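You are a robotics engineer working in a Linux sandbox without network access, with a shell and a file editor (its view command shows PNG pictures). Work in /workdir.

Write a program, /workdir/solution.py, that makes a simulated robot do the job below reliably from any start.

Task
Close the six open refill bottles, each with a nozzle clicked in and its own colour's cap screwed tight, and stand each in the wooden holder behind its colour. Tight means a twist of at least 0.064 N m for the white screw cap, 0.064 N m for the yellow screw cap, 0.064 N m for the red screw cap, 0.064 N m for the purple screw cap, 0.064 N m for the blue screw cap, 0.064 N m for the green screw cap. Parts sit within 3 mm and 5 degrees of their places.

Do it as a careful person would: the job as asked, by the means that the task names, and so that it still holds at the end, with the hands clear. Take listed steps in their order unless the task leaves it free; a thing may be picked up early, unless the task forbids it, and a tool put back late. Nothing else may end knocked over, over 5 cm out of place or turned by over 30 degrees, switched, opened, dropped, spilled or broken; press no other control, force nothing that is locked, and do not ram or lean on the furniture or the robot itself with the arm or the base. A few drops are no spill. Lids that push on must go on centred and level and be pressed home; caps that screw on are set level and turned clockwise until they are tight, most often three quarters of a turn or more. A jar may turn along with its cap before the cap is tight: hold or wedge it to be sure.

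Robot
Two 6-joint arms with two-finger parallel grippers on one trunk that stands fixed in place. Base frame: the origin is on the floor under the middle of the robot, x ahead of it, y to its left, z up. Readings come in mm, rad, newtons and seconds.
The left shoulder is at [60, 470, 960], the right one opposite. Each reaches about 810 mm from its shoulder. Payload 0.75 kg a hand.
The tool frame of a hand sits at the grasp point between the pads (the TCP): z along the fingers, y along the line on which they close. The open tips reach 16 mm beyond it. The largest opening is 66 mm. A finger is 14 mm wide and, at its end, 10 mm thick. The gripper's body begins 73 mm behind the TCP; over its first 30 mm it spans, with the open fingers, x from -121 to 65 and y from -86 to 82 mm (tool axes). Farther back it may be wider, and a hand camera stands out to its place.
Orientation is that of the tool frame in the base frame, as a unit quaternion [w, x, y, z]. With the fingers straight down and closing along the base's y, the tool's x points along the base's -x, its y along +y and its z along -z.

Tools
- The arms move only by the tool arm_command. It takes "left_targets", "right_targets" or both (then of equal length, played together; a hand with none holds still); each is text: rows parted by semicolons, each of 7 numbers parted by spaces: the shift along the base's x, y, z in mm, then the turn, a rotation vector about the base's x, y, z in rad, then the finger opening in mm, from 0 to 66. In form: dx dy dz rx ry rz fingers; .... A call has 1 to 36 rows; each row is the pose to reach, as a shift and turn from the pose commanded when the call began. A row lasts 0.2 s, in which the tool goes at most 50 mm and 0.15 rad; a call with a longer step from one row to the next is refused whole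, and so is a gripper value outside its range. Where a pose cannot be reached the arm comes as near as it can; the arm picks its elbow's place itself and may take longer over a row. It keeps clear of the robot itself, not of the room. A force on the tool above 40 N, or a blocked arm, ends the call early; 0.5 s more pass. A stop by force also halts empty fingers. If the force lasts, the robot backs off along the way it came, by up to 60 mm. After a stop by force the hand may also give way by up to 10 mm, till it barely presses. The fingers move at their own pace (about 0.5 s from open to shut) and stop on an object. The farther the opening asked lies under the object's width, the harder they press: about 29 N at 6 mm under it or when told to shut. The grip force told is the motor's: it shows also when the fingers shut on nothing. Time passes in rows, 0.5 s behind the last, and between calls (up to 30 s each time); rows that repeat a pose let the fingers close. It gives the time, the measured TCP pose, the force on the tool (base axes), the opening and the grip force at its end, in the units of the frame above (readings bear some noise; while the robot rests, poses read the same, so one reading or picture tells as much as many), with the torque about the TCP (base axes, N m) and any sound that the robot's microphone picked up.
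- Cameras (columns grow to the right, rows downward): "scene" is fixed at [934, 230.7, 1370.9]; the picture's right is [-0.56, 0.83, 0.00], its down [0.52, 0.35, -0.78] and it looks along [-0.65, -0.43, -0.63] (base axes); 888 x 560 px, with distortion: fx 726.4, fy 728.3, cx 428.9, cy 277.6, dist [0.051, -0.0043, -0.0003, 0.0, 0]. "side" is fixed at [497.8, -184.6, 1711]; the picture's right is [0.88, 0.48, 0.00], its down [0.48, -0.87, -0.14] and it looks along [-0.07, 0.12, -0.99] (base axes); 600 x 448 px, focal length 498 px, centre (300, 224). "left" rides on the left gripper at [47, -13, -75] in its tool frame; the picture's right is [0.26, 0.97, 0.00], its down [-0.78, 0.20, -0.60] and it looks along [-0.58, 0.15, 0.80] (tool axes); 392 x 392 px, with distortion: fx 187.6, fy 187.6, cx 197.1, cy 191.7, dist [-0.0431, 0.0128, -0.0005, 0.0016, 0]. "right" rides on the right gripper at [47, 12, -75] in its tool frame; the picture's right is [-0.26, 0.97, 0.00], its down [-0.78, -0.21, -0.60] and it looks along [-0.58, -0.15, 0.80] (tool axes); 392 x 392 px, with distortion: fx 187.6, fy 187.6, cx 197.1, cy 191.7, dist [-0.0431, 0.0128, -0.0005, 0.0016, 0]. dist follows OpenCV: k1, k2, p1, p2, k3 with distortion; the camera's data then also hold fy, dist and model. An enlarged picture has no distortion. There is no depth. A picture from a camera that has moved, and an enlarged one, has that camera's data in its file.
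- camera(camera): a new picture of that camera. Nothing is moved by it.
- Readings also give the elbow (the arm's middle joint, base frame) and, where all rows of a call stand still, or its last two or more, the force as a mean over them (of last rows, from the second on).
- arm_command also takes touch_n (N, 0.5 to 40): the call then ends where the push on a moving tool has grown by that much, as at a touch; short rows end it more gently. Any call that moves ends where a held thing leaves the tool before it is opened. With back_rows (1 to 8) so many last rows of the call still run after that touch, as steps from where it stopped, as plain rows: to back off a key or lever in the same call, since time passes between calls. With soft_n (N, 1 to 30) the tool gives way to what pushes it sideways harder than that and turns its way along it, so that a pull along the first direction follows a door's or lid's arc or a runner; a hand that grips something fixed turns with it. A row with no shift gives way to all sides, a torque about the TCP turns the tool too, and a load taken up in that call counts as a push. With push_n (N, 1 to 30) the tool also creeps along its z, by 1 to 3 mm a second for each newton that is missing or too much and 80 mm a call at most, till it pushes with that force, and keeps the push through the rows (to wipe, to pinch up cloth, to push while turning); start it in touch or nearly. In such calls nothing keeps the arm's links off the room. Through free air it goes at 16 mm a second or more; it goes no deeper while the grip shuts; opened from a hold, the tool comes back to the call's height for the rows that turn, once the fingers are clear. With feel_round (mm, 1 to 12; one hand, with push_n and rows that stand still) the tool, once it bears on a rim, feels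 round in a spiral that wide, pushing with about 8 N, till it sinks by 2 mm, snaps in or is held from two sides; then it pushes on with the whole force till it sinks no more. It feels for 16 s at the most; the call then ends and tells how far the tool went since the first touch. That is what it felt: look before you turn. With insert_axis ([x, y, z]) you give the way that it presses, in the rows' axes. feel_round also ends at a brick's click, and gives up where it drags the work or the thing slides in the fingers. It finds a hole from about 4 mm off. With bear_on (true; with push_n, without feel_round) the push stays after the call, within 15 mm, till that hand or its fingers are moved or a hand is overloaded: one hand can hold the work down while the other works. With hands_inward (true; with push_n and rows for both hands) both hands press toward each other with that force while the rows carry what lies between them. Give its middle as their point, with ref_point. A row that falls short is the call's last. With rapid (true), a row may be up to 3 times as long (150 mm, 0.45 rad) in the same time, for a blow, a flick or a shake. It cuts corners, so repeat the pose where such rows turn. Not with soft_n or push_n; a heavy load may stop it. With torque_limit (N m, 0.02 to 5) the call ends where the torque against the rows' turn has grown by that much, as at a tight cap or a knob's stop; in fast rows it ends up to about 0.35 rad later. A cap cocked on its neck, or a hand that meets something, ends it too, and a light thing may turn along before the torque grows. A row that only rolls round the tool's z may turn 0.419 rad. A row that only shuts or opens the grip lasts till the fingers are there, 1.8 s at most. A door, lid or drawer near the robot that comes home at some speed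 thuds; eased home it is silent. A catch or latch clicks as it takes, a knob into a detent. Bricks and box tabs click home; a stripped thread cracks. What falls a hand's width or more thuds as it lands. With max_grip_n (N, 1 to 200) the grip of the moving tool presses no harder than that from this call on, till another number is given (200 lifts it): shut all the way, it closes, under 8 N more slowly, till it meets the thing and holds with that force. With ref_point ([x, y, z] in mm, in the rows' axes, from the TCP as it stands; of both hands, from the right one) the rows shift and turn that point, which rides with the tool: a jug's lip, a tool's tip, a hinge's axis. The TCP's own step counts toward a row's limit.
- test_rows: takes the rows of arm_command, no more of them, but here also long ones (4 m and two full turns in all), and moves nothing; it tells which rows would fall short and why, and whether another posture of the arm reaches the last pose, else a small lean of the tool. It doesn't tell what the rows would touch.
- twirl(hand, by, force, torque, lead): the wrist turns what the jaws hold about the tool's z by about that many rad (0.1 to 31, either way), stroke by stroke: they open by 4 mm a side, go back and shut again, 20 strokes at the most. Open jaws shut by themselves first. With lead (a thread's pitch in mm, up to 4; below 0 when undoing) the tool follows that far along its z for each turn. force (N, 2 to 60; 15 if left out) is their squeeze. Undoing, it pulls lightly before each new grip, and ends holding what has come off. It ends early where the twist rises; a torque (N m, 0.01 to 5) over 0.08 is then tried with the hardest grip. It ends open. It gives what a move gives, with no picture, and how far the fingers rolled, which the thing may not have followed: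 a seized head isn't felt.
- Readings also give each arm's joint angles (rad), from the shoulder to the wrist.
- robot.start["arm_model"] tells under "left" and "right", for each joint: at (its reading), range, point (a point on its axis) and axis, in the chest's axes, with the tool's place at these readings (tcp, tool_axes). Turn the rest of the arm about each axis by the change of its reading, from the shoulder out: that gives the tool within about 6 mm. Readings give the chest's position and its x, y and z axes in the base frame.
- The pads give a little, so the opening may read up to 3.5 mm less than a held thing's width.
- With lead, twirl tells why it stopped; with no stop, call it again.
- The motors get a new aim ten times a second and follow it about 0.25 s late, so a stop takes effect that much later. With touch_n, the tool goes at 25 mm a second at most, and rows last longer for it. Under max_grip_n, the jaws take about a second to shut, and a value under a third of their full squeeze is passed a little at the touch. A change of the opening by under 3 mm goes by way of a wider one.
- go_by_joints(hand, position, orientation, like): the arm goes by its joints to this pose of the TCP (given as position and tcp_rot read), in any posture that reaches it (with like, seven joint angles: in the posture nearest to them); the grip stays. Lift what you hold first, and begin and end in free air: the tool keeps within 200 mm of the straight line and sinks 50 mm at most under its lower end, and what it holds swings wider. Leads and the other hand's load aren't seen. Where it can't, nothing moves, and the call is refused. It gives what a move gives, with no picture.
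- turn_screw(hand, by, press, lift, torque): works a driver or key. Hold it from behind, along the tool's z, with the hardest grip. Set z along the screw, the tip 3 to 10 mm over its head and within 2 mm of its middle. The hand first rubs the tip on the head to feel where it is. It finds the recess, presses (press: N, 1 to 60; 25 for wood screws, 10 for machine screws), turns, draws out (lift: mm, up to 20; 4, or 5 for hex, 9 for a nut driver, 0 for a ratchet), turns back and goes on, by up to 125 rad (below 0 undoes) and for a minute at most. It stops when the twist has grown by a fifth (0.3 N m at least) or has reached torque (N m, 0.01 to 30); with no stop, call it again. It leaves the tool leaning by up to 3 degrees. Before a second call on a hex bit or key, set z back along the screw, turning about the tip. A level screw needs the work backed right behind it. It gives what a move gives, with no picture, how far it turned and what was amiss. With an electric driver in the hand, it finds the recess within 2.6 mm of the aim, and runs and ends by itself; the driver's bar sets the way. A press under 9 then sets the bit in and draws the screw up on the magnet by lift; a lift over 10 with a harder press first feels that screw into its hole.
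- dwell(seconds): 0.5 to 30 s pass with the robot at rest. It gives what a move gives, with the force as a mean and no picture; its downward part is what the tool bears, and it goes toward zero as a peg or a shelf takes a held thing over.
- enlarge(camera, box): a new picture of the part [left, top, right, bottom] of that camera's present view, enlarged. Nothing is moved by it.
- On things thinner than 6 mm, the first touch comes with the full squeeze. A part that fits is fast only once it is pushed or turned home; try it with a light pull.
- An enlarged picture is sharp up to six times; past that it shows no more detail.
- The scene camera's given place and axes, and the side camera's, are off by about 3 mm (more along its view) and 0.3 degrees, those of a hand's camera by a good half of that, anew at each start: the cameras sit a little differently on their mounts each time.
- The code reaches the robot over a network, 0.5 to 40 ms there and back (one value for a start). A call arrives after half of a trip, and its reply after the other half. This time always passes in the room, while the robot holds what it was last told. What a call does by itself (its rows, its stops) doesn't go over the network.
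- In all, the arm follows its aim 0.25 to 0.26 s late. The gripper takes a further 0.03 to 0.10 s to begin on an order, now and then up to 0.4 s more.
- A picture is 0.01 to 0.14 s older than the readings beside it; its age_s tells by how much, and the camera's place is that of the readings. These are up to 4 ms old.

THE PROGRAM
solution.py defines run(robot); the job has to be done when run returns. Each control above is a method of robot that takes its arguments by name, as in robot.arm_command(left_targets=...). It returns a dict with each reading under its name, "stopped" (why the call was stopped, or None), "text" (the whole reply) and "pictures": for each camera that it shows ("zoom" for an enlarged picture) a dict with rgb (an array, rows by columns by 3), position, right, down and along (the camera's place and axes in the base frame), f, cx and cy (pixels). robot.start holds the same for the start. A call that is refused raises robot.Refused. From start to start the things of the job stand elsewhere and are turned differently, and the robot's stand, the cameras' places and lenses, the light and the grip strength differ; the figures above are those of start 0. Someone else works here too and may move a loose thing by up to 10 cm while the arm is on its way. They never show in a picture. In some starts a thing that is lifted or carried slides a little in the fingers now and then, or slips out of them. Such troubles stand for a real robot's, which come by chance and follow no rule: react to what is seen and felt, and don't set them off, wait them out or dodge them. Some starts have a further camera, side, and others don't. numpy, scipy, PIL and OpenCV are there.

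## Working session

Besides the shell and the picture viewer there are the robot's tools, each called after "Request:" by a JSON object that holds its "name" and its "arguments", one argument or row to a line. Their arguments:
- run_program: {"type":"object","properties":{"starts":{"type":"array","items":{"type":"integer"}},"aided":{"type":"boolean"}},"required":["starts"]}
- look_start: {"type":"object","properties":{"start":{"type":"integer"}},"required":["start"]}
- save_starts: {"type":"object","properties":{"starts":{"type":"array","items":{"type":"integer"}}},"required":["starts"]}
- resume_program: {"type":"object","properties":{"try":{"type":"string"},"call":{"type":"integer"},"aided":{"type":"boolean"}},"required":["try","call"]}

Start 0 reads:
clock: 0.0
left_position: [277.2, 80.2, 1050.9]
left_tcp_rot: [-0.005, 0.002, 1.0, 0.007]
left_force: [0.1, 0.0, 0.1]
left_moment: [0.0, 0.02, 0.03]
left_grip_width: 66.2
left_grasp_force: 0.2
left_joint angles: [1.061, 0.319, 0.0, 1.169, 0.002, 1.67, 1.058]
left_elbow: [133.4, 337.3, 1223.7]
right_position: [308.8, -171.6, 1069.5]
right_tcp_rot: [-0.004, -0.002, 1.0, -0.006]
right_force: [-0.5, 0.3, -0.3]
right_moment: [-0.01, 0.0, -0.02]
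right_grip_width: 66.0
right_grasp_force: 0.0
right_joint angles: [0.876, 0.11, 0.0, 1.403, -0.002, 1.642, 0.873]
right_elbow: [119.5, -398.1, 1253.7]
chest position: [0.1, -0.2, 959.9]
chest axes: [[1.0, -0.0002, 0.0], [0.0002, 1.0, 0.0], [0.0, 0.0, 1.0]]
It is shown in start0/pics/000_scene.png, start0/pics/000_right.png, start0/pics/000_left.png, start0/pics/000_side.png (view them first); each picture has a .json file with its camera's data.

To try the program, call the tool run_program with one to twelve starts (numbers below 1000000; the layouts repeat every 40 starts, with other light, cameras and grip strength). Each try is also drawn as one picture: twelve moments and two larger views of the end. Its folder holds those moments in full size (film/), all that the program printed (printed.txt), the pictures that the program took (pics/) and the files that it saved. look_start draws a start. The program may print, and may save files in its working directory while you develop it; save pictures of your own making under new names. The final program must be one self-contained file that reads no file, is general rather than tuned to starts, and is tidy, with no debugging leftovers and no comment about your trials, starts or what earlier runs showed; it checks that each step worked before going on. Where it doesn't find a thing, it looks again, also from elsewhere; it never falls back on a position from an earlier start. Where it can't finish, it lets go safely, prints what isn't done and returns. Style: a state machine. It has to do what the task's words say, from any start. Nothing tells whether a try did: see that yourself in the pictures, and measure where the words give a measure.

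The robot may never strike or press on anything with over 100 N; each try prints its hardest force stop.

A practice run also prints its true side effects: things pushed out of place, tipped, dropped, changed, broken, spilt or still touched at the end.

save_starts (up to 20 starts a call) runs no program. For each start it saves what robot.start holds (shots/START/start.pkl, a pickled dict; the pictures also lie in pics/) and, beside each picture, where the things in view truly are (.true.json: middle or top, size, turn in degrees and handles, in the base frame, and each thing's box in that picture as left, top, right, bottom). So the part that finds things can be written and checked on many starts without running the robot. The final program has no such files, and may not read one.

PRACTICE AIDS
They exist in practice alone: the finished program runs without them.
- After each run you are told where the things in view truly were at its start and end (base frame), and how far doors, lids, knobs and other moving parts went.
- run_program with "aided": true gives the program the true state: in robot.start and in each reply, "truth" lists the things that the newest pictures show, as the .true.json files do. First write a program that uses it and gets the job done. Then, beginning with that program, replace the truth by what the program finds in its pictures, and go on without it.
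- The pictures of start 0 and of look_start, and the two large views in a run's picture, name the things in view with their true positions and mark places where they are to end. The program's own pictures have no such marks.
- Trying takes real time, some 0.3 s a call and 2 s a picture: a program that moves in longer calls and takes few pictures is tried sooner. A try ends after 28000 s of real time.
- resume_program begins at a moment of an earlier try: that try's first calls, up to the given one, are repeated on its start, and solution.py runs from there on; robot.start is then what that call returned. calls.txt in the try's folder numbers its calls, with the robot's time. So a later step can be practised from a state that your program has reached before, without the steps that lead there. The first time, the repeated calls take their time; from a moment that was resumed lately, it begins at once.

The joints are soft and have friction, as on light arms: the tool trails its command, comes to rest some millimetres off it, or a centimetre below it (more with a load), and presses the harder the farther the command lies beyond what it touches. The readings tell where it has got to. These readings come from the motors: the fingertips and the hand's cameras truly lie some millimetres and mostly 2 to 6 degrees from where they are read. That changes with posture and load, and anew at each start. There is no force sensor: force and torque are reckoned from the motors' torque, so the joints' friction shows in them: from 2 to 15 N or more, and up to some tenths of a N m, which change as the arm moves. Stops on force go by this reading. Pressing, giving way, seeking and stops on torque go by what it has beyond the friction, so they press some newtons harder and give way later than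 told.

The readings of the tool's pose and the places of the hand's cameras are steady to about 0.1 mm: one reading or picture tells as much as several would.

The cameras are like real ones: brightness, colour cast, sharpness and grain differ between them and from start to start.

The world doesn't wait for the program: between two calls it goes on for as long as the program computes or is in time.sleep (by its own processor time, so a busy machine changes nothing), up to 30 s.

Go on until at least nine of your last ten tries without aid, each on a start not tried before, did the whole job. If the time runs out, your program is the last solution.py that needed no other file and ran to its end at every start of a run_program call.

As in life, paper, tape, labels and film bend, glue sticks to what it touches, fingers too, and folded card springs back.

```bash
cd /workdir; ls -laR . | head -50; nproc; free -g; python3 -V; python3 -c "import cv2, scipy, numpy; print(cv2.__version__, scipy.__version__, numpy.__version__)"; pip list 2>/dev/null
```

```text
.:
total 16
drwxr-xr-x  4 agent agent 4096 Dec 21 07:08 .
drwxr-xr-x 22 root  root  4096 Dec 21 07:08 ..
drwxr-xr-x  2 agent agent 4096 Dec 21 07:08 pics
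drwxr-xr-x  3 agent agent 4096 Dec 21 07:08 start0

./pics:
total 8
drwxr-xr-x 2 agent agent 4096 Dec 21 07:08 .
drwxr-xr-x 4 agent agent 4096 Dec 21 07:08 ..

./start0:
total 12
drwxr-xr-x 3 agent agent 4096 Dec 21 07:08 .
drwxr-xr-x 4 agent agent 4096 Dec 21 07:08 ..
drwxr-xr-x 2 agent agent 4096 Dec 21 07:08 pics

./start0/pics:
total 1492
drwxr-xr-x 2 agent agent   4096 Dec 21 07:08 .
drwxr-xr-x 3 agent agent   4096 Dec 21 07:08 ..
-rw-r--r-- 1 agent agent    272 Jan  1  1970 000_left.json
-rw-r--r-- 1 agent agent 212706 Jan  1  1970 000_left.png
-rw-r--r-- 1 agent agent    278 Jan  1  1970 000_right.json
-rw-r--r-- 1 agent agent 217761 Jan  1  1970 000_right.png
-rw-r--r-- 1 agent agent    269 Jan  1  1970 000_scene.json
-rw-r--r-- 1 agent agent 659100 Jan  1  1970 000_scene.png
-rw-r--r-- 1 agent agent    193 Jan  1  1970 000_side.json
-rw-r--r-- 1 agent agent 408688 Jan  1  1970 000_side.png
2
               total        used        free      shared  buff/cache   available
Mem:               3           0           3           0           0           3
Swap:              0           0           0
Python 3.13.15
4.12.0 1.16.1 2.3.5
```

View /workdir/start0/pics/000_scene.png

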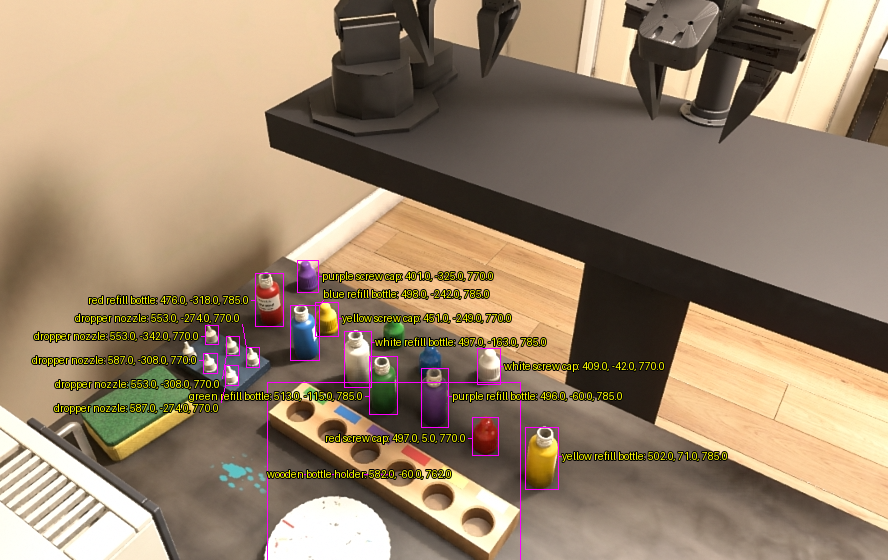

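View /workdir/start0/pics/000_side.png

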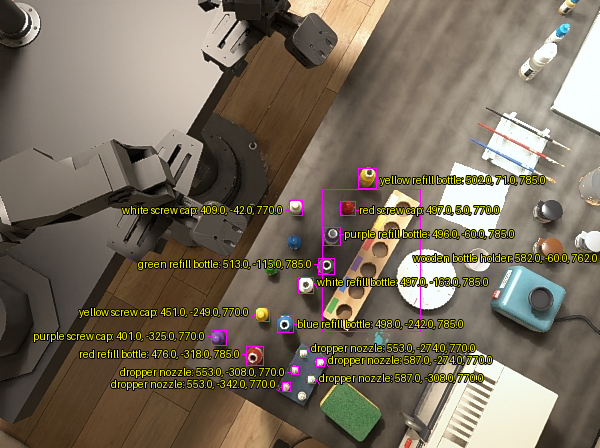

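View /workdir/start0/pics/000_left.png

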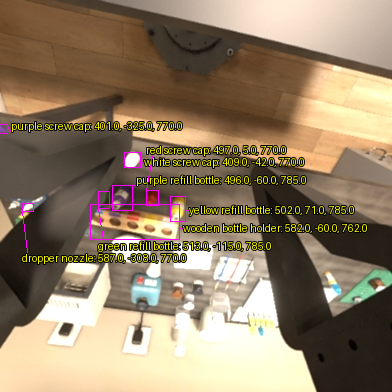

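View /workdir/start0/pics/000_right.png

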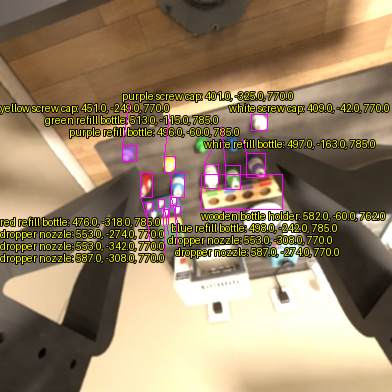

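Request:
{"name": "save_starts", "arguments": {
  "starts": [0,1,2,3,4,5,6,7,8,9,10,11,12,13,14,15,16,17,18,19]
}}

```text
shots/0: start.pkl, pics/000_scene.true.json, pics/000_right.true.json, pics/000_left.true.json, pics/000_side.true.json
shots/1: start.pkl, pics/000_scene.true.json, pics/000_right.true.json, pics/000_left.true.json, pics/000_side.true.json
shots/2: start.pkl, pics/000_scene.true.json, pics/000_right.true.json, pics/000_left.true.json, pics/000_side.true.json
shots/3: start.pkl, pics/000_scene.true.json, pics/000_right.true.json, pics/000_left.true.json, pics/000_side.true.json
shots/4: start.pkl, pics/000_scene.true.json, pics/000_right.true.json, pics/000_left.true.json, pics/000_side.true.json
shots/5: start.pkl, pics/000_scene.true.json, pics/000_right.true.json, pics/000_left.true.json, pics/000_side.true.json
shots/6: start.pkl, pics/000_scene.true.json, pics/000_right.true.json, pics/000_left.true.json, pics/000_side.true.json
shots/7: start.pkl, pics/000_scene.true.json, pics/000_right.true.json, pics/000_left.true.json, pics/000_side.true.json
shots/8: start.pkl, pics/000_scene.true.json, pics/000_right.true.json, pics/000_left.true.json, pics/000_side.true.json
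shots/9: start.pkl, pics/000_scene.true.json, pics/000_right.true.json, pics/000_left.true.json, pics/000_side.true.json
shots/10: start.pkl, pics/000_scene.true.json, pics/000_right.true.json, pics/000_left.true.json, pics/000_side.true.json
shots/11: start.pkl, pics/000_scene.true.json, pics/000_right.true.json, pics/000_left.true.json, pics/000_side.true.json
shots/12: start.pkl, pics/000_scene.true.json, pics/000_right.true.json, pics/000_left.true.json, pics/000_side.true.json
shots/13: start.pkl, pics/000_scene.true.json, pics/000_right.true.json, pics/000_left.true.json, pics/000_side.true.json
shots/14: start.pkl, pics/000_scene.true.json, pics/000_right.true.json, pics/000_left.true.json, pics/000_side.true.json
shots/15: start.pkl, pics/000_scene.true.json, pics/000_right.true.json, pics/000_left.true.json, pics/000_side.true.json
shots/16: start.pkl, pics/000_scene.true.json, pics/000_right.true.json, pics/000_left.true.json, pics/000_side.true.json
shots/17: start.pkl, pics/000_scene.true.json, pics/000_right.true.json, pics/000_left.true.json, pics/000_side.true.json
shots/18: start.pkl, pics/000_scene.true.json, pics/000_right.true.json, pics/000_left.true.json, pics/000_side.true.json
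shots/19: start.pkl, pics/000_scene.true.json, pics/000_right.true.json, pics/000_left.true.json, pics/000_side.true.json
```

```bash
cd /workdir; cat start0/pics/*.json; ls -R shots | head -40
```

```text
{"position": [230.0, 66.5, 1127.0], "right": [-0.2519, 0.9675, 0.0181], "down": [0.7829, 0.1928, 0.5916], "along": [0.5689, 0.1631, -0.806], "f": 187.6, "cx": 197.1, "cy": 191.7, "fy": 187.6, "dist": [-0.0431, 0.0128, -0.0005, 0.0016, 0], "model": "radial", "age_s": 0.04}{"position": [262.5, -159.4, 1145.1], "right": [0.2532, 0.9674, -0.0115], "down": [0.7811, -0.1974, 0.5925], "along": [0.5708, -0.1589, -0.8055], "f": 187.6, "cx": 197.1, "cy": 191.7, "fy": 187.6, "dist": [-0.0431, 0.0128, -0.0005, 0.0016, 0], "model": "radial", "age_s": 0.038}{"position": [934.0, 230.7, 1370.9], "right": [-0.5559, 0.8313, 0.0], "down": [0.5234, 0.35, -0.7769], "along": [-0.6458, -0.4319, -0.6296], "f": 726.4, "cx": 428.9, "cy": 277.6, "fy": 728.3, "dist": [0.051, -0.0043, -0.0003, 0.0, 0], "model": "radial", "age_s": 0.014}{"position": [497.8, -184.6, 1711.0], "right": [0.8757, 0.4829, 0.0], "down": [0.4781, -0.8669, -0.1411], "along": [-0.0682, 0.1236, -0.99], "f": 498.4, "cx": 300.0, "cy": 224.0, "age_s": 0.03}shots:
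0
1
10
11
12
13
14
15
16
17
18
19
2
3
4
5
6
7
8
9

shots/0:
pics
start.pkl

shots/0/pics:
000_left.json
000_left.png
000_left.true.json
000_right.json
000_right.png
000_right.true.json
000_scene.json
000_scene.png
000_scene.true.json
000_side.json
000_side.png
000_side.true.json
```

Request:
{"name": "save_starts", "arguments": {
  "starts": [20,21,22,23,24,25,26,27,28,29,30,31,32,33,34,35,36,37,38,39]
}}

```text
shots/20: start.pkl, pics/000_scene.true.json, pics/000_right.true.json, pics/000_left.true.json, pics/000_side.true.json
shots/21: start.pkl, pics/000_scene.true.json, pics/000_right.true.json, pics/000_left.true.json, pics/000_side.true.json
shots/22: start.pkl, pics/000_scene.true.json, pics/000_right.true.json, pics/000_left.true.json, pics/000_side.true.json
shots/23: start.pkl, pics/000_scene.true.json, pics/000_right.true.json, pics/000_left.true.json, pics/000_side.true.json
shots/24: start.pkl, pics/000_scene.true.json, pics/000_right.true.json, pics/000_left.true.json, pics/000_side.true.json
shots/25: start.pkl, pics/000_scene.true.json, pics/000_right.true.json, pics/000_left.true.json, pics/000_side.true.json
shots/26: start.pkl, pics/000_scene.true.json, pics/000_right.true.json, pics/000_left.true.json, pics/000_side.true.json
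shots/27: start.pkl, pics/000_scene.true.json, pics/000_right.true.json, pics/000_left.true.json, pics/000_side.true.json
shots/28: start.pkl, pics/000_scene.true.json, pics/000_right.true.json, pics/000_left.true.json, pics/000_side.true.json
shots/29: start.pkl, pics/000_scene.true.json, pics/000_right.true.json, pics/000_left.true.json, pics/000_side.true.json
shots/30: start.pkl, pics/000_scene.true.json, pics/000_right.true.json, pics/000_left.true.json, pics/000_side.true.json
shots/31: start.pkl, pics/000_scene.true.json, pics/000_right.true.json, pics/000_left.true.json, pics/000_side.true.json
shots/32: start.pkl, pics/000_scene.true.json, pics/000_right.true.json, pics/000_left.true.json, pics/000_side.true.json
shots/33: start.pkl, pics/000_scene.true.json, pics/000_right.true.json, pics/000_left.true.json, pics/000_side.true.json
shots/34: start.pkl, pics/000_scene.true.json, pics/000_right.true.json, pics/000_left.true.json, pics/000_side.true.json
shots/35: start.pkl, pics/000_scene.true.json, pics/000_right.true.json, pics/000_left.true.json, pics/000_side.true.json
shots/36: start.pkl, pics/000_scene.true.json, pics/000_right.true.json, pics/000_left.true.json, pics/000_side.true.json
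shots/37: start.pkl, pics/000_scene.true.json, pics/000_right.true.json, pics/000_left.true.json, pics/000_side.true.json
shots/38: start.pkl, pics/000_scene.true.json, pics/000_right.true.json, pics/000_left.true.json, pics/000_side.true.json
shots/39: start.pkl, pics/000_scene.true.json, pics/000_right.true.json, pics/000_left.true.json, pics/000_side.true.json
```

```bash
cd /workdir; cat shots/0/pics/000_scene.true.json; echo; python3 -c "
import pickle
d=pickle.load(open('shots/0/start.pkl','rb'))
for k,v in d.items():
    if k=='pictures':
        for c,p in v.items(): print(c,{a:(b if a!='rgb' else b.shape) for a,b in p.items()})
    else: print(k,':',v)
"
```

```text
{"time_s": 0.0, "things": [{"name": "wooden bottle holder", "centre": [582.0, -60.0, 762.0], "size": [276.0, 54.0, 24.0], "yaw": -92.0, "tilt": 0, "foot_top_z": [750.0, 774.0], "box": [267, 382, 520, 568]}, {"name": "white refill bottle", "centre": [497.0, -163.0, 785.0], "size": [28.0, 28.0, 70.0], "yaw": -93.0, "tilt": 0, "foot_top_z": [750.0, 820.0], "box": [344, 331, 371, 387]}, {"name": "yellow refill bottle", "centre": [502.0, 71.0, 785.0], "size": [28.0, 28.0, 70.0], "yaw": -84.0, "tilt": 0, "foot_top_z": [750.0, 820.0], "box": [525, 427, 558, 489]}, {"name": "red refill bottle", "centre": [476.0, -318.0, 785.0], "size": [28.0, 28.0, 70.0], "yaw": 101.0, "tilt": 0, "foot_top_z": [750.0, 820.0], "box": [255, 273, 283, 326]}, {"name": "purple refill bottle", "centre": [496.0, -60.0, 785.0], "size": [28.0, 28.0, 70.0], "yaw": -61.0, "tilt": 0, "foot_top_z": [750.0, 820.0], "box": [421, 368, 448, 427]}, {"name": "blue refill bottle", "centre": [498.0, -242.0, 785.0], "size": [28.0, 28.0, 70.0], "yaw": -79.0, "tilt": 0, "foot_top_z": [750.0, 820.0], "box": [290, 305, 319, 360]}, {"name": "green refill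 bottle", "centre": [513.0, -115.0, 785.0], "size": [28.0, 28.0, 70.0], "yaw": -66.0, "tilt": 0, "foot_top_z": [750.0, 820.0], "box": [369, 356, 397, 414]}, {"name": "dropper nozzle", "centre": [553.0, -274.0, 770.0], "size": [15.0, 15.0, 31.0], "yaw": -90.0, "tilt": 0, "foot_top_z": [755.0, 786.0], "box": [246, 347, 259, 367]}, {"name": "white screw cap", "centre": [409.0, -42.0, 770.0], "size": [25.0, 25.0, 40.0], "yaw": -102.0, "tilt": 0, "foot_top_z": [750.0, 790.0], "box": [477, 348, 500, 384]}, {"name": "dropper nozzle", "centre": [553.0, -308.0, 770.0], "size": [15.0, 15.0, 31.0], "yaw": -90.0, "tilt": 0, "foot_top_z": [755.0, 786.0], "box": [226, 336, 239, 355]}, {"name": "yellow screw cap", "centre": [451.0, -249.0, 770.0], "size": [25.0, 25.0, 40.0], "yaw": -81.0, "tilt": 0, "foot_top_z": [750.0, 790.0], "box": [315, 302, 338, 336]}, {"name": "dropper nozzle", "centre": [553.0, -342.0, 770.0], "size": [15.0, 15.0, 31.0], "yaw": -90.0, "tilt": 0, "foot_top_z": [755.0, 786.0], "box": [205, 325, 218, 344]}, {"name": "red screw cap", "centre": [497.0, 5.0, 770.0], "size": [25.0, 25.0, 40.0], "yaw": -166.0, "tilt": 0, "foot_top_z": [750.0, 790.0], "box": [472, 417, 498, 455]}, {"name": "dropper nozzle", "centre": [587.0, -274.0, 770.0], "size": [15.0, 15.0, 31.0], "yaw": -90.0, "tilt": 0, "foot_top_z": [755.0, 786.0], "box": [225, 365, 238, 385]}, {"name": "purple screw cap", "centre": [401.0, -325.0, 770.0], "size": [25.0, 25.0, 40.0], "yaw": -96.0, "tilt": 0, "foot_top_z": [750.0, 790.0], "box": [297, 260, 318, 292]}, {"name": "dropper nozzle", "centre": [587.0, -308.0, 770.0], "size": [15.0, 15.0, 31.0], "yaw": -90.0, "tilt": 0, "foot_top_z": [755.0, 786.0], "box": [203, 353, 217, 373]}]}
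stopped : None
text : clock: 0.0
left_position: [277.2, 80.2, 1050.9]
left_tcp_rot: [-0.005, 0.002, 1.0, 0.007]
left_force: [0.1, 0.0, 0.1]
left_moment: [0.0, 0.02, 0.03]
left_grip_width: 66.2
left_grasp_force: 0.2
left_joint angles: [1.061, 0.319, 0.0, 1.169, 0.002, 1.67, 1.058]
left_elbow: [133.4, 337.3, 1223.7]
right_position: [308.8, -171.6, 1069.5]
right_tcp_rot: [-0.004, -0.002, 1.0, -0.006]
right_force: [-0.5, 0.3, -0.3]
right_moment: [-0.01, 0.0, -0.02]
right_grip_width: 66.0
right_grasp_force: 0.0
right_joint angles: [0.876, 0.11, 0.0, 1.403, -0.002, 1.642, 0.873]
right_elbow: [119.5, -398.1, 1253.7]
chest position: [0.1, -0.2, 959.9]
chest axes: [[1.0, -0.0002, 0.0], [0.0002, 1.0, 0.0], [0.0, 0.0, 1.0]]
clock : 0.0
left_position : [277.2, 80.2, 1050.9]
left_tcp_rot : [-0.005, 0.002, 1.0, 0.007]
left_force : [0.1, 0.0, 0.1]
left_moment : [0.0, 0.02, 0.03]
left_grip_width : 66.2
left_grasp_force : 0.2
left_joint angles : [1.061, 0.319, 0.0, 1.169, 0.002, 1.67, 1.058]
left_elbow : [133.4, 337.3, 1223.7]
right_position : [308.8, -171.6, 1069.5]
right_tcp_rot : [-0.004, -0.002, 1.0, -0.006]
right_force : [-0.5, 0.3, -0.3]
right_moment : [-0.01, 0.0, -0.02]
right_grip_width : 66.0
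right_grasp_force : 0.0
right_joint angles : [0.876, 0.11, 0.0, 1.403, -0.002, 1.642, 0.873]
right_elbow : [119.5, -398.1, 1253.7]
chest position : [0.1, -0.2, 959.9]
chest axes : [[1.0, -0.0002, 0.0], [0.0002, 1.0, 0.0], [0.0, 0.0, 1.0]]
scene {'position': array([ 934. ,  230.7, 1370.9]), 'right': array([-0.5559,  0.8313,  0.    ]), 'down': array([ 0.5234,  0.35  , -0.7769]), 'along': array([-0.6458, -0.4319, -0.6296]), 'f': 726.4, 'cx': 428.9, 'cy': 277.6, 'fy': 728.3, 'dist': array([ 0.051 , -0.0043, -0.0003,  0.    ,  0.    ]), 'model': 'radial', 'age_s': 0.014, 'rgb': (560, 888, 3)}
right {'position': array([ 262.5, -159.4, 1145.1]), 'right': array([ 0.2532,  0.9674, -0.0115]), 'down': array([ 0.7811, -0.1974,  0.5925]), 'along': array([ 0.5708, -0.1589, -0.8055]), 'f': 187.6, 'cx': 197.1, 'cy': 191.7, 'fy': 187.6, 'dist': array([-0.0431,  0.0128, -0.0005,  0.0016,  0.    ]), 'model': 'radial', 'age_s': 0.038, 'rgb': (392, 392, 3)}
left {'position': array([ 230. ,   66.5, 1127. ]), 'right': array([-0.2519,  0.9675,  0.0181]), 'down': array([0.7829, 0.1928, 0.5916]), 'along': array([ 0.5689,  0.1631, -0.806 ]), 'f': 187.6, 'cx': 197.1, 'cy': 191.7, 'fy': 187.6, 'dist': array([-0.0431,  0.0128, -0.0005,  0.0016,  0.    ]), 'model': 'radial', 'age_s': 0.04, 'rgb': (392, 392, 3)}
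side {'position': array([ 497.8, -184.6, 1711. ]), 'right': array([0.8757, 0.4829, 0.    ]), 'down': array([ 0.4781, -0.8669, -0.1411]), 'along': array([-0.0682,  0.1236, -0.99  ]), 'f': 498.4, 'cx': 300.0, 'cy': 224.0, 'age_s': 0.03, 'rgb': (448, 600, 3)}
arm_model : {'left': {'at': [1.06186, 0.31957, 0.0, 1.16955, 0.00244, 1.67011, 1.05732], 'range': [[-3.05433, 3.05433], [-1.81514, 1.22173], [0.0, 0.0], [0.03491, 3.10669], [-3.05433, 3.05433], [-1.8326, 2.19911], [-3.05433, 3.05433]], 'point': [[60.0, 470.0, -48.1], [60.0, 470.0, 0.0], [60.0, 470.0, 0.0], [133.5, 338.3, 266.1], [230.6, 164.2, 282.4], [279.1, 77.2, 290.6], [278.0, 78.7, 185.8]], 'axis': [[0.0, 0.0, -1.0], [0.8733, 0.4872, 0.0], [0.0, 0.0, 0.0], [0.8733, 0.4872, 0.0], [-0.4856, 0.8704, -0.0815], [0.8734, 0.487, -0.0024], [0.0107, -0.0143, 0.9998]], 'slides': [False, False, False, False, False, False, False], 'tcp': [277.1, 80.1, 90.9], 'tool_axes': [[-0.9999, 0.004, 0.01], [0.0041, 0.9999, 0.0143], [-0.0099, 0.0143, -0.9998]]}, 'right': {'at': [0.8765, 0.10926, 0.0, 1.40324, -0.0014, 1.64305, 0.87284], 'range': [[-3.05433, 3.05433], [-1.81514, 1.22173], [0.0, 0.0], [0.03491, 3.10669], [-3.05433, 3.05433], [-1.8326, 2.19911], [-3.05433, 3.05433]], 'point': [[60.0, -470.0, -48.0], [60.0, -470.0, 0.0], [60.0, -470.0, 0.0], [118.8, -399.4, 291.7], [246.5, -245.9, 303.4], [310.4, -169.2, 309.2], [309.6, -170.4, 204.5]], 'axis': [[0.0, 0.0, 1.0], [-0.7685, 0.6398, 0.0], [0.0, 0.0, 0.0], [-0.7685, 0.6398, 0.0], [0.6387, 0.7672, 0.0583], [-0.7685, 0.6399, -0.0014], [-0.0079, -0.0116, -0.9999]], 'slides': [False, False, False, False, False, False, False], 'tcp': [308.9, -171.5, 109.5], 'tool_axes': [[-1.0, -0.0028, 0.0071], [-0.0029, 0.9999, -0.0116], [-0.0071, -0.0116, -0.9999]]}}
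```

View /workdir/shots/0/pics/000_scene.png

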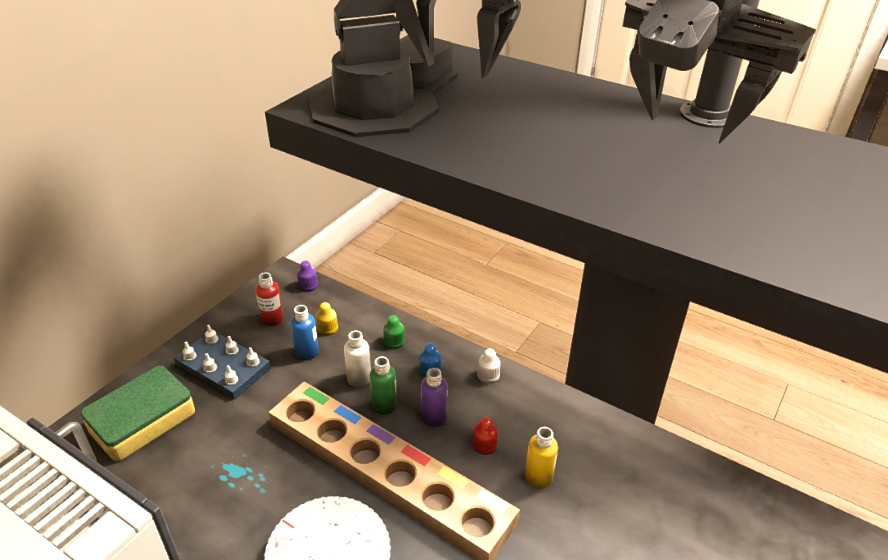

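```bash
cd /workdir; mkdir -p dev view; cat > dev/sheet.py <<'E'
import cv2,numpy as np,sys
def sheet(files,cols,scale,out):
    ims=[]
    for f in files:
        im=cv2.imread(f)
        if im is None: continue
        im=cv2.resize(im,None,fx=scale,fy=scale,interpolation=cv2.INTER_AREA if scale<1 else cv2.INTER_CUBIC)
        cv2.putText(im,f[-34:],(4,14),0,0.45,(0,255,255),1)
        ims.append(im)
    h=max(i.shape[0] for i in ims);w=max(i.shape[1] for i in ims)
    rows=(len(ims)+cols-1)//cols
    S=np.zeros((rows*h,cols*w,3),np.uint8)
    for k,i in enumerate(ims):
        S[k//cols*h:k//cols*h+i.shape[0],k%cols*w:k%cols*w+i.shape[1]]=i
    cv2.imwrite(out,S)
if __name__=='__main__':
    sheet(sys.argv[4:],int(sys.argv[2]),float(sys.argv[3]),sys.argv[1])
E
python3 dev/sheet.py view/s1.jpg 3 0.7 shots/{1,2,3,4,5,6,7,8,9,10,11,12}/pics/000_scene.png
python3 - <<'E'
import json,pickle,numpy as np
for s in range(40):
    T={}
    noz=set()
    for c in ['scene','side','left','right']:
        try: d=json.load(open(f'shots/{s}/pics/000_{c}.true.json'))
        except Exception as e: print(s,c,'missing'); continue
        for t in d['things']:
            if t['name']=='dropper nozzle': noz.add(tuple(t['centre']))
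            else: T[t['name']]=t
    st=pickle.load(open(f'shots/{s}/start.pkl','rb'))
    h=T.get('wooden bottle holder')
    b=np.array([t['centre'] for n,t in T.items() if 'bottle' in n and 'holder' not in n])
    c=np.array([t['centre'] for n,t in T.items() if 'cap' in n])
    n=np.array(list(noz))
    print(s,'hold',h['centre'],h['yaw'],h['size'],'b',len(b),b.min(0),b.max(0),'c',len(c),c.min(0)[:2],c.max(0)[:2],'n',len(n),n.mean(0).round(),list(st['pictures']),set(k for k in T if 'cap' not in k and 'bottle' not in k))
    print('    ',{tuple(t['size']) for t in T.values()}, st['pictures']['scene']['position'], st['pictures']['scene']['rgb'].shape, st['pictures']['scene']['f'], st['pictures']['side']['position'] if 'side' in st['pictures'] else None, st['chest position'])
E
```

```text
0 hold [582.0, -60.0, 762.0] -92.0 [276.0, 54.0, 24.0] b 6 [ 476. -318.  785.] [513.  71. 785.] c 4 [ 401. -325.] [497.   5.] n 5 [ 567. -301.  770.] ['scene', 'right', 'left', 'side'] set()
     {(25.0, 25.0, 40.0), (276.0, 54.0, 24.0), (28.0, 28.0, 70.0)} [ 934.   230.7 1370.9] (560, 888, 3) 726.4 [ 497.8 -184.6 1711. ] [0.1, -0.2, 959.9]
1 hold [483.0, 59.0, 762.0] -86.0 [276.0, 54.0, 24.0] b 6 [ 381. -174.  785.] [405. 168. 785.] c 4 [ 306. -198.] [401. 223.] n 5 [ 465. -174.  770.] ['scene', 'right', 'left', 'side'] set()
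     {(25.0, 25.0, 40.0), (276.0, 54.0, 24.0), (28.0, 28.0, 70.0)} [ 724.5  277.9 1542.3] (560, 888, 3) 758.7 [ 590.   -49.4 2038.5] [0.0, -0.1, 959.9]
2 hold [435.0, -97.0, 762.0] -92.0 [276.0, 54.0, 24.0] b 6 [ 322. -308.  785.] [371.   0. 785.] c 4 [ 274. -357.] [356.  69.] n 5 [ 417. -301.  770.] ['scene', 'right', 'left', 'side'] set()
     {(25.0, 25.0, 40.0), (276.0, 54.0, 24.0), (28.0, 28.0, 70.0)} [-345.1 -457.4 1320.3] (560, 888, 3) 758.7 [-144.  -193.5 2006.4] [-0.1, 0.0, 960.0]
3 hold [527.0, -26.0, 762.0] -87.0 [276.0, 54.0, 24.0] b 6 [ 440. -263.  785.] [460.  78. 785.] c 4 [ 363. -291.] [386. 102.] n 5 [ 517. -251.  770.] ['scene', 'right', 'left', 'side'] set()
     {(25.0, 25.0, 40.0), (276.0, 54.0, 24.0), (28.0, 28.0, 70.0)} [ 765.1 -352.3 1541.6] (560, 888, 3) 580.2 [ 742.4  152.1 1980. ] [0.1, -0.2, 959.9]
4 hold [529.0, 12.0, 762.0] -94.0 [276.0, 54.0, 24.0] b 6 [ 429. -253.  785.] [452. 142. 785.] c 4 [ 367. -224.] [393. 159.] n 5 [ 517. -201.  770.] ['scene', 'right', 'left', 'side'] set()
     {(25.0, 25.0, 40.0), (276.0, 54.0, 24.0), (28.0, 28.0, 70.0)} [ 891.9  351.  1347.6] (560, 888, 3) 758.7 [ 380.4  -81.2 1715.7] [-0.1, -0.1, 960.2]
5 hold [532.0, -18.0, 762.0] -89.0 [276.0, 54.0, 24.0] b 6 [ 423. -266.  785.] [470.  57. 785.] c 4 [ 370. -317.] [448. 130.] n 5 [ 517. -242.  770.] ['scene', 'right', 'left', 'side'] set()
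     {(25.0, 25.0, 40.0), (276.0, 54.0, 24.0), (28.0, 28.0, 70.0)} [ 758.5  379.3 1438.6] (560, 888, 3) 758.7 [ 440.2 -429.8 2016.1] [0.1, -0.2, 960.0]
6 hold [490.0, 54.0, 762.0] -90.0 [276.0, 54.0, 24.0] b 6 [ 378. -191.  785.] [406. 175. 785.] c 4 [ 313. -127.] [395. 194.] n 5 [ 467. -149.  770.] ['scene', 'right', 'left', 'side'] set()
     {(25.0, 25.0, 40.0), (276.0, 54.0, 24.0), (28.0, 28.0, 70.0)} [ 783.5  396.1 1429.8] (560, 888, 3) 758.7 [ 477.6  126.1 2055.6] [-0.1, -0.1, 960.0]
7 hold [493.0, -20.0, 762.0] -90.0 [276.0, 54.0, 24.0] b 6 [ 376. -251.  785.] [431. 100. 785.] c 4 [ 316. -307.] [339.  78.] n 5 [ 474. -240.  770.] ['scene', 'right', 'left', 'side'] set()
     {(25.0, 25.0, 40.0), (276.0, 54.0, 24.0), (28.0, 28.0, 70.0)} [ 623.3  253.8 1547.5] (560, 888, 3) 758.7 [ 515.7  -82.5 2037.6] [0.0, -0.1, 960.2]
8 hold [515.0, 4.0, 762.0] -91.0 [276.0, 54.0, 24.0] b 6 [ 437. -204.  785.] [449. 124. 785.] c 4 [ 363. -242.] [384. 165.] n 5 [ 522. -215.  770.] ['scene', 'right', 'left', 'side'] set()
     {(25.0, 25.0, 40.0), (276.0, 54.0, 24.0), (28.0, 28.0, 70.0)} [ 744.1  273.5 1552.5] (560, 888, 3) 758.7 [ 701.3 -283.5 1995.8] [0.1, -0.1, 960.1]
9 hold [591.0, -30.0, 762.0] -91.0 [276.0, 54.0, 24.0] b 6 [ 476. -262.  785.] [508. 135. 785.] c 4 [ 414. -250.] [437. 117.] n 5 [ 552. -267.  770.] ['scene', 'right', 'left', 'side'] set()
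     {(25.0, 25.0, 40.0), (276.0, 54.0, 24.0), (28.0, 28.0, 70.0)} [ 734.3 -512.4 1497.6] (560, 888, 3) 575.4 [ 681.2   91.6 2027.4] [-0.2, -0.1, 960.1]
10 hold [530.0, -29.0, 762.0] -84.0 [276.0, 54.0, 24.0] b 6 [ 423. -261.  785.] [457.  79. 785.] c 4 [ 357. -274.] [391.  67.] n 5 [ 517. -251.  770.] ['scene', 'right', 'left', 'side'] set()
     {(25.0, 25.0, 40.0), (276.0, 54.0, 24.0), (28.0, 28.0, 70.0)} [ 588.7 -571.4 1494.1] (560, 888, 3) 681.1 [ 592.9  -52.6 2037.5] [0.0, -0.1, 960.0]
11 hold [586.0, 5.0, 762.0] -93.0 [276.0, 54.0, 24.0] b 6 [ 489. -243.  785.] [559. 182. 785.] c 4 [ 415. -225.] [489. 191.] n 5 [ 553. -217.  770.] ['scene', 'right', 'left', 'side'] set()
     {(25.0, 25.0, 40.0), (276.0, 54.0, 24.0), (28.0, 28.0, 70.0)} [ 767.7  274.8 1706. ] (560, 888, 3) 758.7 [ 477.2 -300.8 1887.9] [0.0, 0.1, 960.1]
12 hold [480.0, -45.0, 762.0] -91.0 [276.0, 54.0, 24.0] b 6 [ 383. -347.  785.] [473.  31. 785.] c 4 [ 319. -336.] [393.  89.] n 5 [ 468. -308.  770.] ['scene', 'right', 'left', 'side'] set()
     {(25.0, 25.0, 40.0), (276.0, 54.0, 24.0), (28.0, 28.0, 70.0)} [ 757.2 -473.  1491.4] (560, 888, 3) 598.7 [ 594.4 -199.  2048.6] [-0.0, 0.1, 959.9]
13 hold [629.0, -66.0, 762.0] -94.0 [276.0, 54.0, 24.0] b 6 [ 525. -316.  785.] [558.  39. 785.] c 4 [ 469. -367.] [503.  10.] n 5 [ 611. -284.  770.] ['scene', 'right', 'left', 'side'] set()
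     {(25.0, 25.0, 40.0), (276.0, 54.0, 24.0), (28.0, 28.0, 70.0)} [ 948.3  -82.4 1524.3] (560, 888, 3) 710.7 [ 4.0180e+02 -4.0000e-01  2.0506e+03] [0.1, -0.2, 959.9]
14 hold [486.0, -88.0, 762.0] -91.0 [276.0, 54.0, 24.0] b 6 [ 399. -352.  785.] [414.  32. 785.] c 4 [ 333. -334.] [361.  18.] n 5 [ 467. -308.  770.] ['scene', 'right', 'left', 'side'] set()
     {(25.0, 25.0, 40.0), (276.0, 54.0, 24.0), (28.0, 28.0, 70.0)} [ 759.6    8.6 1560.7] (560, 888, 3) 758.7 [ 396.1 -132.8 2062.8] [0.0, 0.1, 960.2]
15 hold [571.0, -14.0, 762.0] -93.0 [276.0, 54.0, 24.0] b 6 [ 467. -253.  785.] [504.  64. 785.] c 4 [ 414. -294.] [505. 144.] n 5 [ 563. -247.  770.] ['scene', 'right', 'left', 'side'] set()
     {(25.0, 25.0, 40.0), (276.0, 54.0, 24.0), (28.0, 28.0, 70.0)} [ 940.   271.4 1476.1] (560, 888, 3) 674.6 [ 166.8 -112.7 1819.3] [-0.0, 0.1, 960.1]
16 hold [484.0, -39.0, 762.0] -91.0 [276.0, 54.0, 24.0] b 6 [ 378. -260.  785.] [421. 100. 785.] c 4 [ 305. -312.] [399. 108.] n 5 [ 458. -248.  767.] ['scene', 'right', 'left', 'side'] set()
     {(25.0, 25.0, 40.0), (276.0, 54.0, 24.0), (28.0, 28.0, 70.0)} [ 834.5  368.6 1825.7] (560, 888, 3) 758.7 [ 554.9 -118.3 2038.4] [0.1, 0.0, 960.0]
17 hold [477.0, -134.0, 762.0] -93.0 [276.0, 54.0, 24.0] b 6 [ 389. -372.  785.] [412. -26. 785.] c 4 [ 333. -391.] [348. -50.] n 5 [ 464. -349.  767.] ['scene', 'right', 'left', 'side'] set()
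     {(25.0, 25.0, 40.0), (276.0, 54.0, 24.0), (28.0, 28.0, 70.0)} [ 679.1  139.3 1550.4] (560, 888, 3) 758.7 [  90.6  -79.9 1682.7] [-0.0, -0.2, 959.9]
18 hold [427.0, 51.0, 762.0] -95.0 [276.0, 54.0, 24.0] b 6 [ 340. -203.  785.] [407. 117. 785.] c 4 [ 259. -167.] [345. 117.] n 5 [517. -76. 770.] ['scene', 'right', 'left', 'side'] set()
     {(25.0, 25.0, 40.0), (276.0, 54.0, 24.0), (28.0, 28.0, 70.0)} [ 800.9 -735.3 1616.9] (560, 888, 3) 758.7 [  58.4  242.  2002.9] [-0.2, 0.0, 959.8]
19 hold [530.0, 62.0, 762.0] -91.0 [276.0, 54.0, 24.0] b 6 [ 442. -178.  785.] [453. 205. 785.] c 4 [ 375. -175.] [397. 171.] n 5 [ 516. -159.  770.] ['scene', 'right', 'left', 'side'] set()
     {(25.0, 25.0, 40.0), (276.0, 54.0, 24.0), (28.0, 28.0, 70.0)} [ 765.5 -325.4 1506.9] (560, 888, 3) 574.8 [ 481.8 -113.3 2057.4] [0.1, -0.2, 960.1]
20 hold [541.0, -77.0, 762.0] -88.0 [276.0, 54.0, 24.0] b 6 [ 429. -309.  785.] [454.  16. 785.] c 4 [ 350. -327.] [391.  85.] n 5 [ 505. -323.  770.] ['scene', 'right', 'left', 'side'] set()
     {(25.0, 25.0, 40.0), (276.0, 54.0, 24.0), (28.0, 28.0, 70.0)} [ 759.5  300.5 1507.2] (560, 888, 3) 758.7 [ 500.1 -140.5 2083.3] [0.1, 0.1, 960.0]
21 hold [633.0, -103.0, 762.0] -94.0 [276.0, 54.0, 24.0] b 6 [ 527. -291.  785.] [623.  81. 785.] c 4 [ 457. -329.] [466.  29.] n 5 [ 617. -301.  770.] ['scene', 'right', 'left', 'side'] set()
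     {(25.0, 25.0, 40.0), (276.0, 54.0, 24.0), (28.0, 28.0, 70.0)} [-120.9 -806.4 1978. ] (560, 888, 3) 758.7 [ 802.4 -255.9 1792.5] [-0.2, -0.0, 960.0]
22 hold [542.0, -76.0, 762.0] -90.0 [276.0, 54.0, 24.0] b 6 [ 433. -331.  785.] [471.  13. 785.] c 4 [ 354. -324.] [401. -42.] n 5 [ 516. -302.  770.] ['scene', 'right', 'left', 'side'] set()
     {(25.0, 25.0, 40.0), (276.0, 54.0, 24.0), (28.0, 28.0, 70.0)} [ 843.5 -605.2 1313.2] (560, 888, 3) 663.9 [ 607.1  -95.8 2030.1] [0.1, 0.0, 960.0]
23 hold [487.0, -96.0, 762.0] -90.0 [276.0, 54.0, 24.0] b 6 [ 390. -352.  785.] [455.  86. 785.] c 4 [ 305. -346.] [347.  92.] n 5 [ 458. -320.  770.] ['scene', 'right', 'left', 'side'] set()
     {(25.0, 25.0, 40.0), (276.0, 54.0, 24.0), (28.0, 28.0, 70.0)} [  40.5 -752.1 1331.2] (560, 888, 3) 758.7 [  74.5  117.7 1681.5] [0.0, 0.0, 960.1]
24 hold [513.0, 44.0, 762.0] -90.0 [276.0, 54.0, 24.0] b 6 [ 428. -208.  785.] [498. 118. 785.] c 4 [ 366. -236.] [448. 199.] n 5 [ 498. -228.  770.] ['scene', 'right', 'left', 'side'] set()
     {(25.0, 25.0, 40.0), (276.0, 54.0, 24.0), (28.0, 28.0, 70.0)} [ 797.2  267.1 1568.7] (560, 888, 3) 758.7 [ 6.173e+02 -1.500e+00  2.077e+03] [0.1, 0.1, 960.0]
25 hold [486.0, -57.0, 762.0] -90.0 [276.0, 54.0, 24.0] b 6 [ 384. -251.  785.] [453.  26. 785.] c 4 [ 354. -355.] [408. 107.] n 5 [ 581. -165.  770.] ['scene', 'right', 'left', 'side'] set()
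     {(25.0, 25.0, 40.0), (276.0, 54.0, 24.0), (28.0, 28.0, 70.0)} [ 265.4 -748.5 1376.5] (560, 888, 3) 679.7 [ 507.7  -57.  2069.2] [-0.0, 0.0, 959.9]
26 hold [542.0, -73.0, 762.0] -90.0 [276.0, 54.0, 24.0] b 6 [ 433. -300.  785.] [481.  29. 785.] c 4 [ 375. -335.] [388.  38.] n 5 [ 519. -295.  770.] ['scene', 'right', 'left', 'side'] set()
     {(25.0, 25.0, 40.0), (276.0, 54.0, 24.0), (28.0, 28.0, 70.0)} [-217.6 -461.9 1335.4] (560, 888, 3) 758.7 [ 624.8   53.6 1651.5] [0.1, 0.0, 960.1]
27 hold [426.0, 58.0, 762.0] -90.0 [276.0, 54.0, 24.0] b 6 [ 350. -209.  785.] [359. 156. 785.] c 4 [ 258. -178.] [370. 275.] n 5 [ 422. -178.  770.] ['scene', 'right', 'left', 'side'] set()
     {(25.0, 25.0, 40.0), (276.0, 54.0, 24.0), (28.0, 28.0, 70.0)} [ 710.8  567.1 1473.7] (560, 888, 3) 758.7 [ 582.8  327.1 2071.2] [-0.0, -0.0, 959.9]
28 hold [474.0, -63.0, 762.0] -83.0 [276.0, 54.0, 24.0] b 6 [ 366. -346.  785.] [402.  50. 785.] c 4 [ 308. -317.] [314.  34.] n 5 [ 467. -301.  770.] ['scene', 'right', 'left', 'side'] set()
     {(25.0, 25.0, 40.0), (276.0, 54.0, 24.0), (28.0, 28.0, 70.0)} [ 864.4   48.2 1460.5] (560, 888, 3) 758.7 [ 185.  -418.9 2029.8] [0.0, 0.0, 960.0]
29 hold [471.0, -154.0, 762.0] -92.0 [276.0, 54.0, 24.0] b 6 [ 373. -340.  785.] [399. -49. 785.] c 4 [ 314. -401.] [393.  11.] n 5 [ 471. -366.  770.] ['scene', 'right', 'left', 'side'] set()
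     {(25.0, 25.0, 40.0), (276.0, 54.0, 24.0), (28.0, 28.0, 70.0)} [ 836.5 -238.9 1546.4] (560, 888, 3) 758.7 [ 596.9   12.8 2055.6] [-0.0, -0.2, 960.0]
30 hold [577.0, 67.0, 762.0] -86.0 [276.0, 54.0, 24.0] b 6 [ 471. -168.  785.] [511. 203. 785.] c 4 [ 413. -191.] [500. 159.] n 5 [ 567. -151.  770.] ['scene', 'right', 'left', 'side'] set()
     {(25.0, 25.0, 40.0), (276.0, 54.0, 24.0), (28.0, 28.0, 70.0)} [ 839.2  420.2 1439.4] (560, 888, 3) 572.2 [ 416.4 -318.5 1856.1] [0.0, -0.1, 960.1]
31 hold [578.0, 45.0, 762.0] -86.0 [276.0, 54.0, 24.0] b 6 [ 472. -232.  785.] [502. 141. 785.] c 4 [ 409. -227.] [434. 182.] n 5 [ 566. -178.  770.] ['scene', 'right', 'left', 'side'] set()
     {(25.0, 25.0, 40.0), (276.0, 54.0, 24.0), (28.0, 28.0, 70.0)} [ 968.8 -641.2 1549. ] (560, 888, 3) 758.7 [ 430.6 -133.4 1867.8] [-0.0, -0.1, 960.1]
32 hold [524.0, -22.0, 762.0] -88.0 [276.0, 54.0, 24.0] b 6 [ 427. -262.  785.] [458.  64. 785.] c 4 [ 370. -266.] [403.  98.] n 5 [ 510. -259.  767.] ['scene', 'right', 'left', 'side'] set()
     {(25.0, 25.0, 40.0), (276.0, 54.0, 24.0), (28.0, 28.0, 70.0)} [ 868.2 -538.7 1835.4] (560, 888, 3) 758.7 [ 603.9   96.1 1659.7] [-0.1, -0.0, 960.0]
33 hold [531.0, -94.0, 762.0] -92.0 [276.0, 54.0, 24.0] b 6 [ 425. -296.  785.] [456.  24. 785.] c 4 [ 369. -342.] [379.  59.] n 5 [ 517. -306.  770.] ['scene', 'right', 'left', 'side'] set()
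     {(25.0, 25.0, 40.0), (276.0, 54.0, 24.0), (28.0, 28.0, 70.0)} [ 889.4  -28.8 1520.2] (560, 888, 3) 758.7 [ 671.3 -284.1 2024.3] [-0.0, 0.3, 959.9]
34 hold [524.0, -150.0, 762.0] -92.0 [276.0, 54.0, 24.0] b 6 [ 415. -402.  785.] [446. -21. 785.] c 4 [ 354. -347.] [392. -32.] n 5 [ 506. -375.  770.] ['scene', 'right', 'left', 'side'] set()
     {(25.0, 25.0, 40.0), (276.0, 54.0, 24.0), (28.0, 28.0, 70.0)} [ 924.6   60.7 1437.4] (560, 888, 3) 758.7 [ 123.3 -108.4 1701.6] [-0.2, 0.1, 960.1]
35 hold [426.0, -56.0, 762.0] -91.0 [276.0, 54.0, 24.0] b 6 [ 327. -279.  785.] [359. 120. 785.] c 4 [ 257. -277.] [414. 146.] n 5 [ 417. -251.  770.] ['scene', 'right', 'left', 'side'] set()
     {(25.0, 25.0, 40.0), (276.0, 54.0, 24.0), (28.0, 28.0, 70.0)} [ 460.4  601.5 1383.6] (560, 888, 3) 758.7 [  44.1 -263.5 1696.4] [-0.0, 0.1, 960.1]
36 hold [483.0, 48.0, 762.0] -90.0 [276.0, 54.0, 24.0] b 6 [ 384. -235.  785.] [417. 119. 785.] c 4 [ 317. -224.] [342. 113.] n 5 [ 467. -201.  770.] ['scene', 'right', 'left', 'side'] set()
     {(25.0, 25.0, 40.0), (276.0, 54.0, 24.0), (28.0, 28.0, 70.0)} [-185.4 -362.1 1464.1] (560, 888, 3) 758.7 [ 578.  -66. 2032.] [0.1, 0.1, 960.0]
37 hold [424.0, -29.0, 762.0] -87.0 [276.0, 54.0, 24.0] b 6 [ 329. -286.  785.] [359.  79. 785.] c 4 [ 259. -267.] [296.  92.] n 5 [ 424. -261.  770.] ['scene', 'right', 'left', 'side'] set()
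     {(25.0, 25.0, 40.0), (276.0, 54.0, 24.0), (28.0, 28.0, 70.0)} [-308.2 -456.3 1345.1] (560, 888, 3) 758.7 [ 514.3 -155.5 2047.6] [-0.0, -0.0, 960.0]
38 hold [517.0, -73.0, 762.0] -89.0 [276.0, 54.0, 24.0] b 6 [ 413. -331.  785.] [450.  57. 785.] c 4 [ 359. -351.] [421. -51.] n 5 [ 512. -321.  770.] ['scene', 'right', 'left', 'side'] set()
     {(25.0, 25.0, 40.0), (276.0, 54.0, 24.0), (28.0, 28.0, 70.0)} [ 319.  -788.2 1394.3] (560, 888, 3) 731.3 [ 566.   -18.8 2054.5] [-0.1, 0.2, 959.9]
39 hold [428.0, -91.0, 762.0] -87.0 [276.0, 54.0, 24.0] b 6 [ 341. -277.  785.] [361.  23. 785.] c 4 [ 279. -357.] [355.  85.] n 5 [ 417. -322.  770.] ['scene', 'right', 'left', 'side'] set()
     {(25.0, 25.0, 40.0), (276.0, 54.0, 24.0), (28.0, 28.0, 70.0)} [ 772.4  326.1 1408.3] (560, 888, 3) 758.7 [  87.3  -45.8 1734. ] [0.1, -0.1, 959.9]
```

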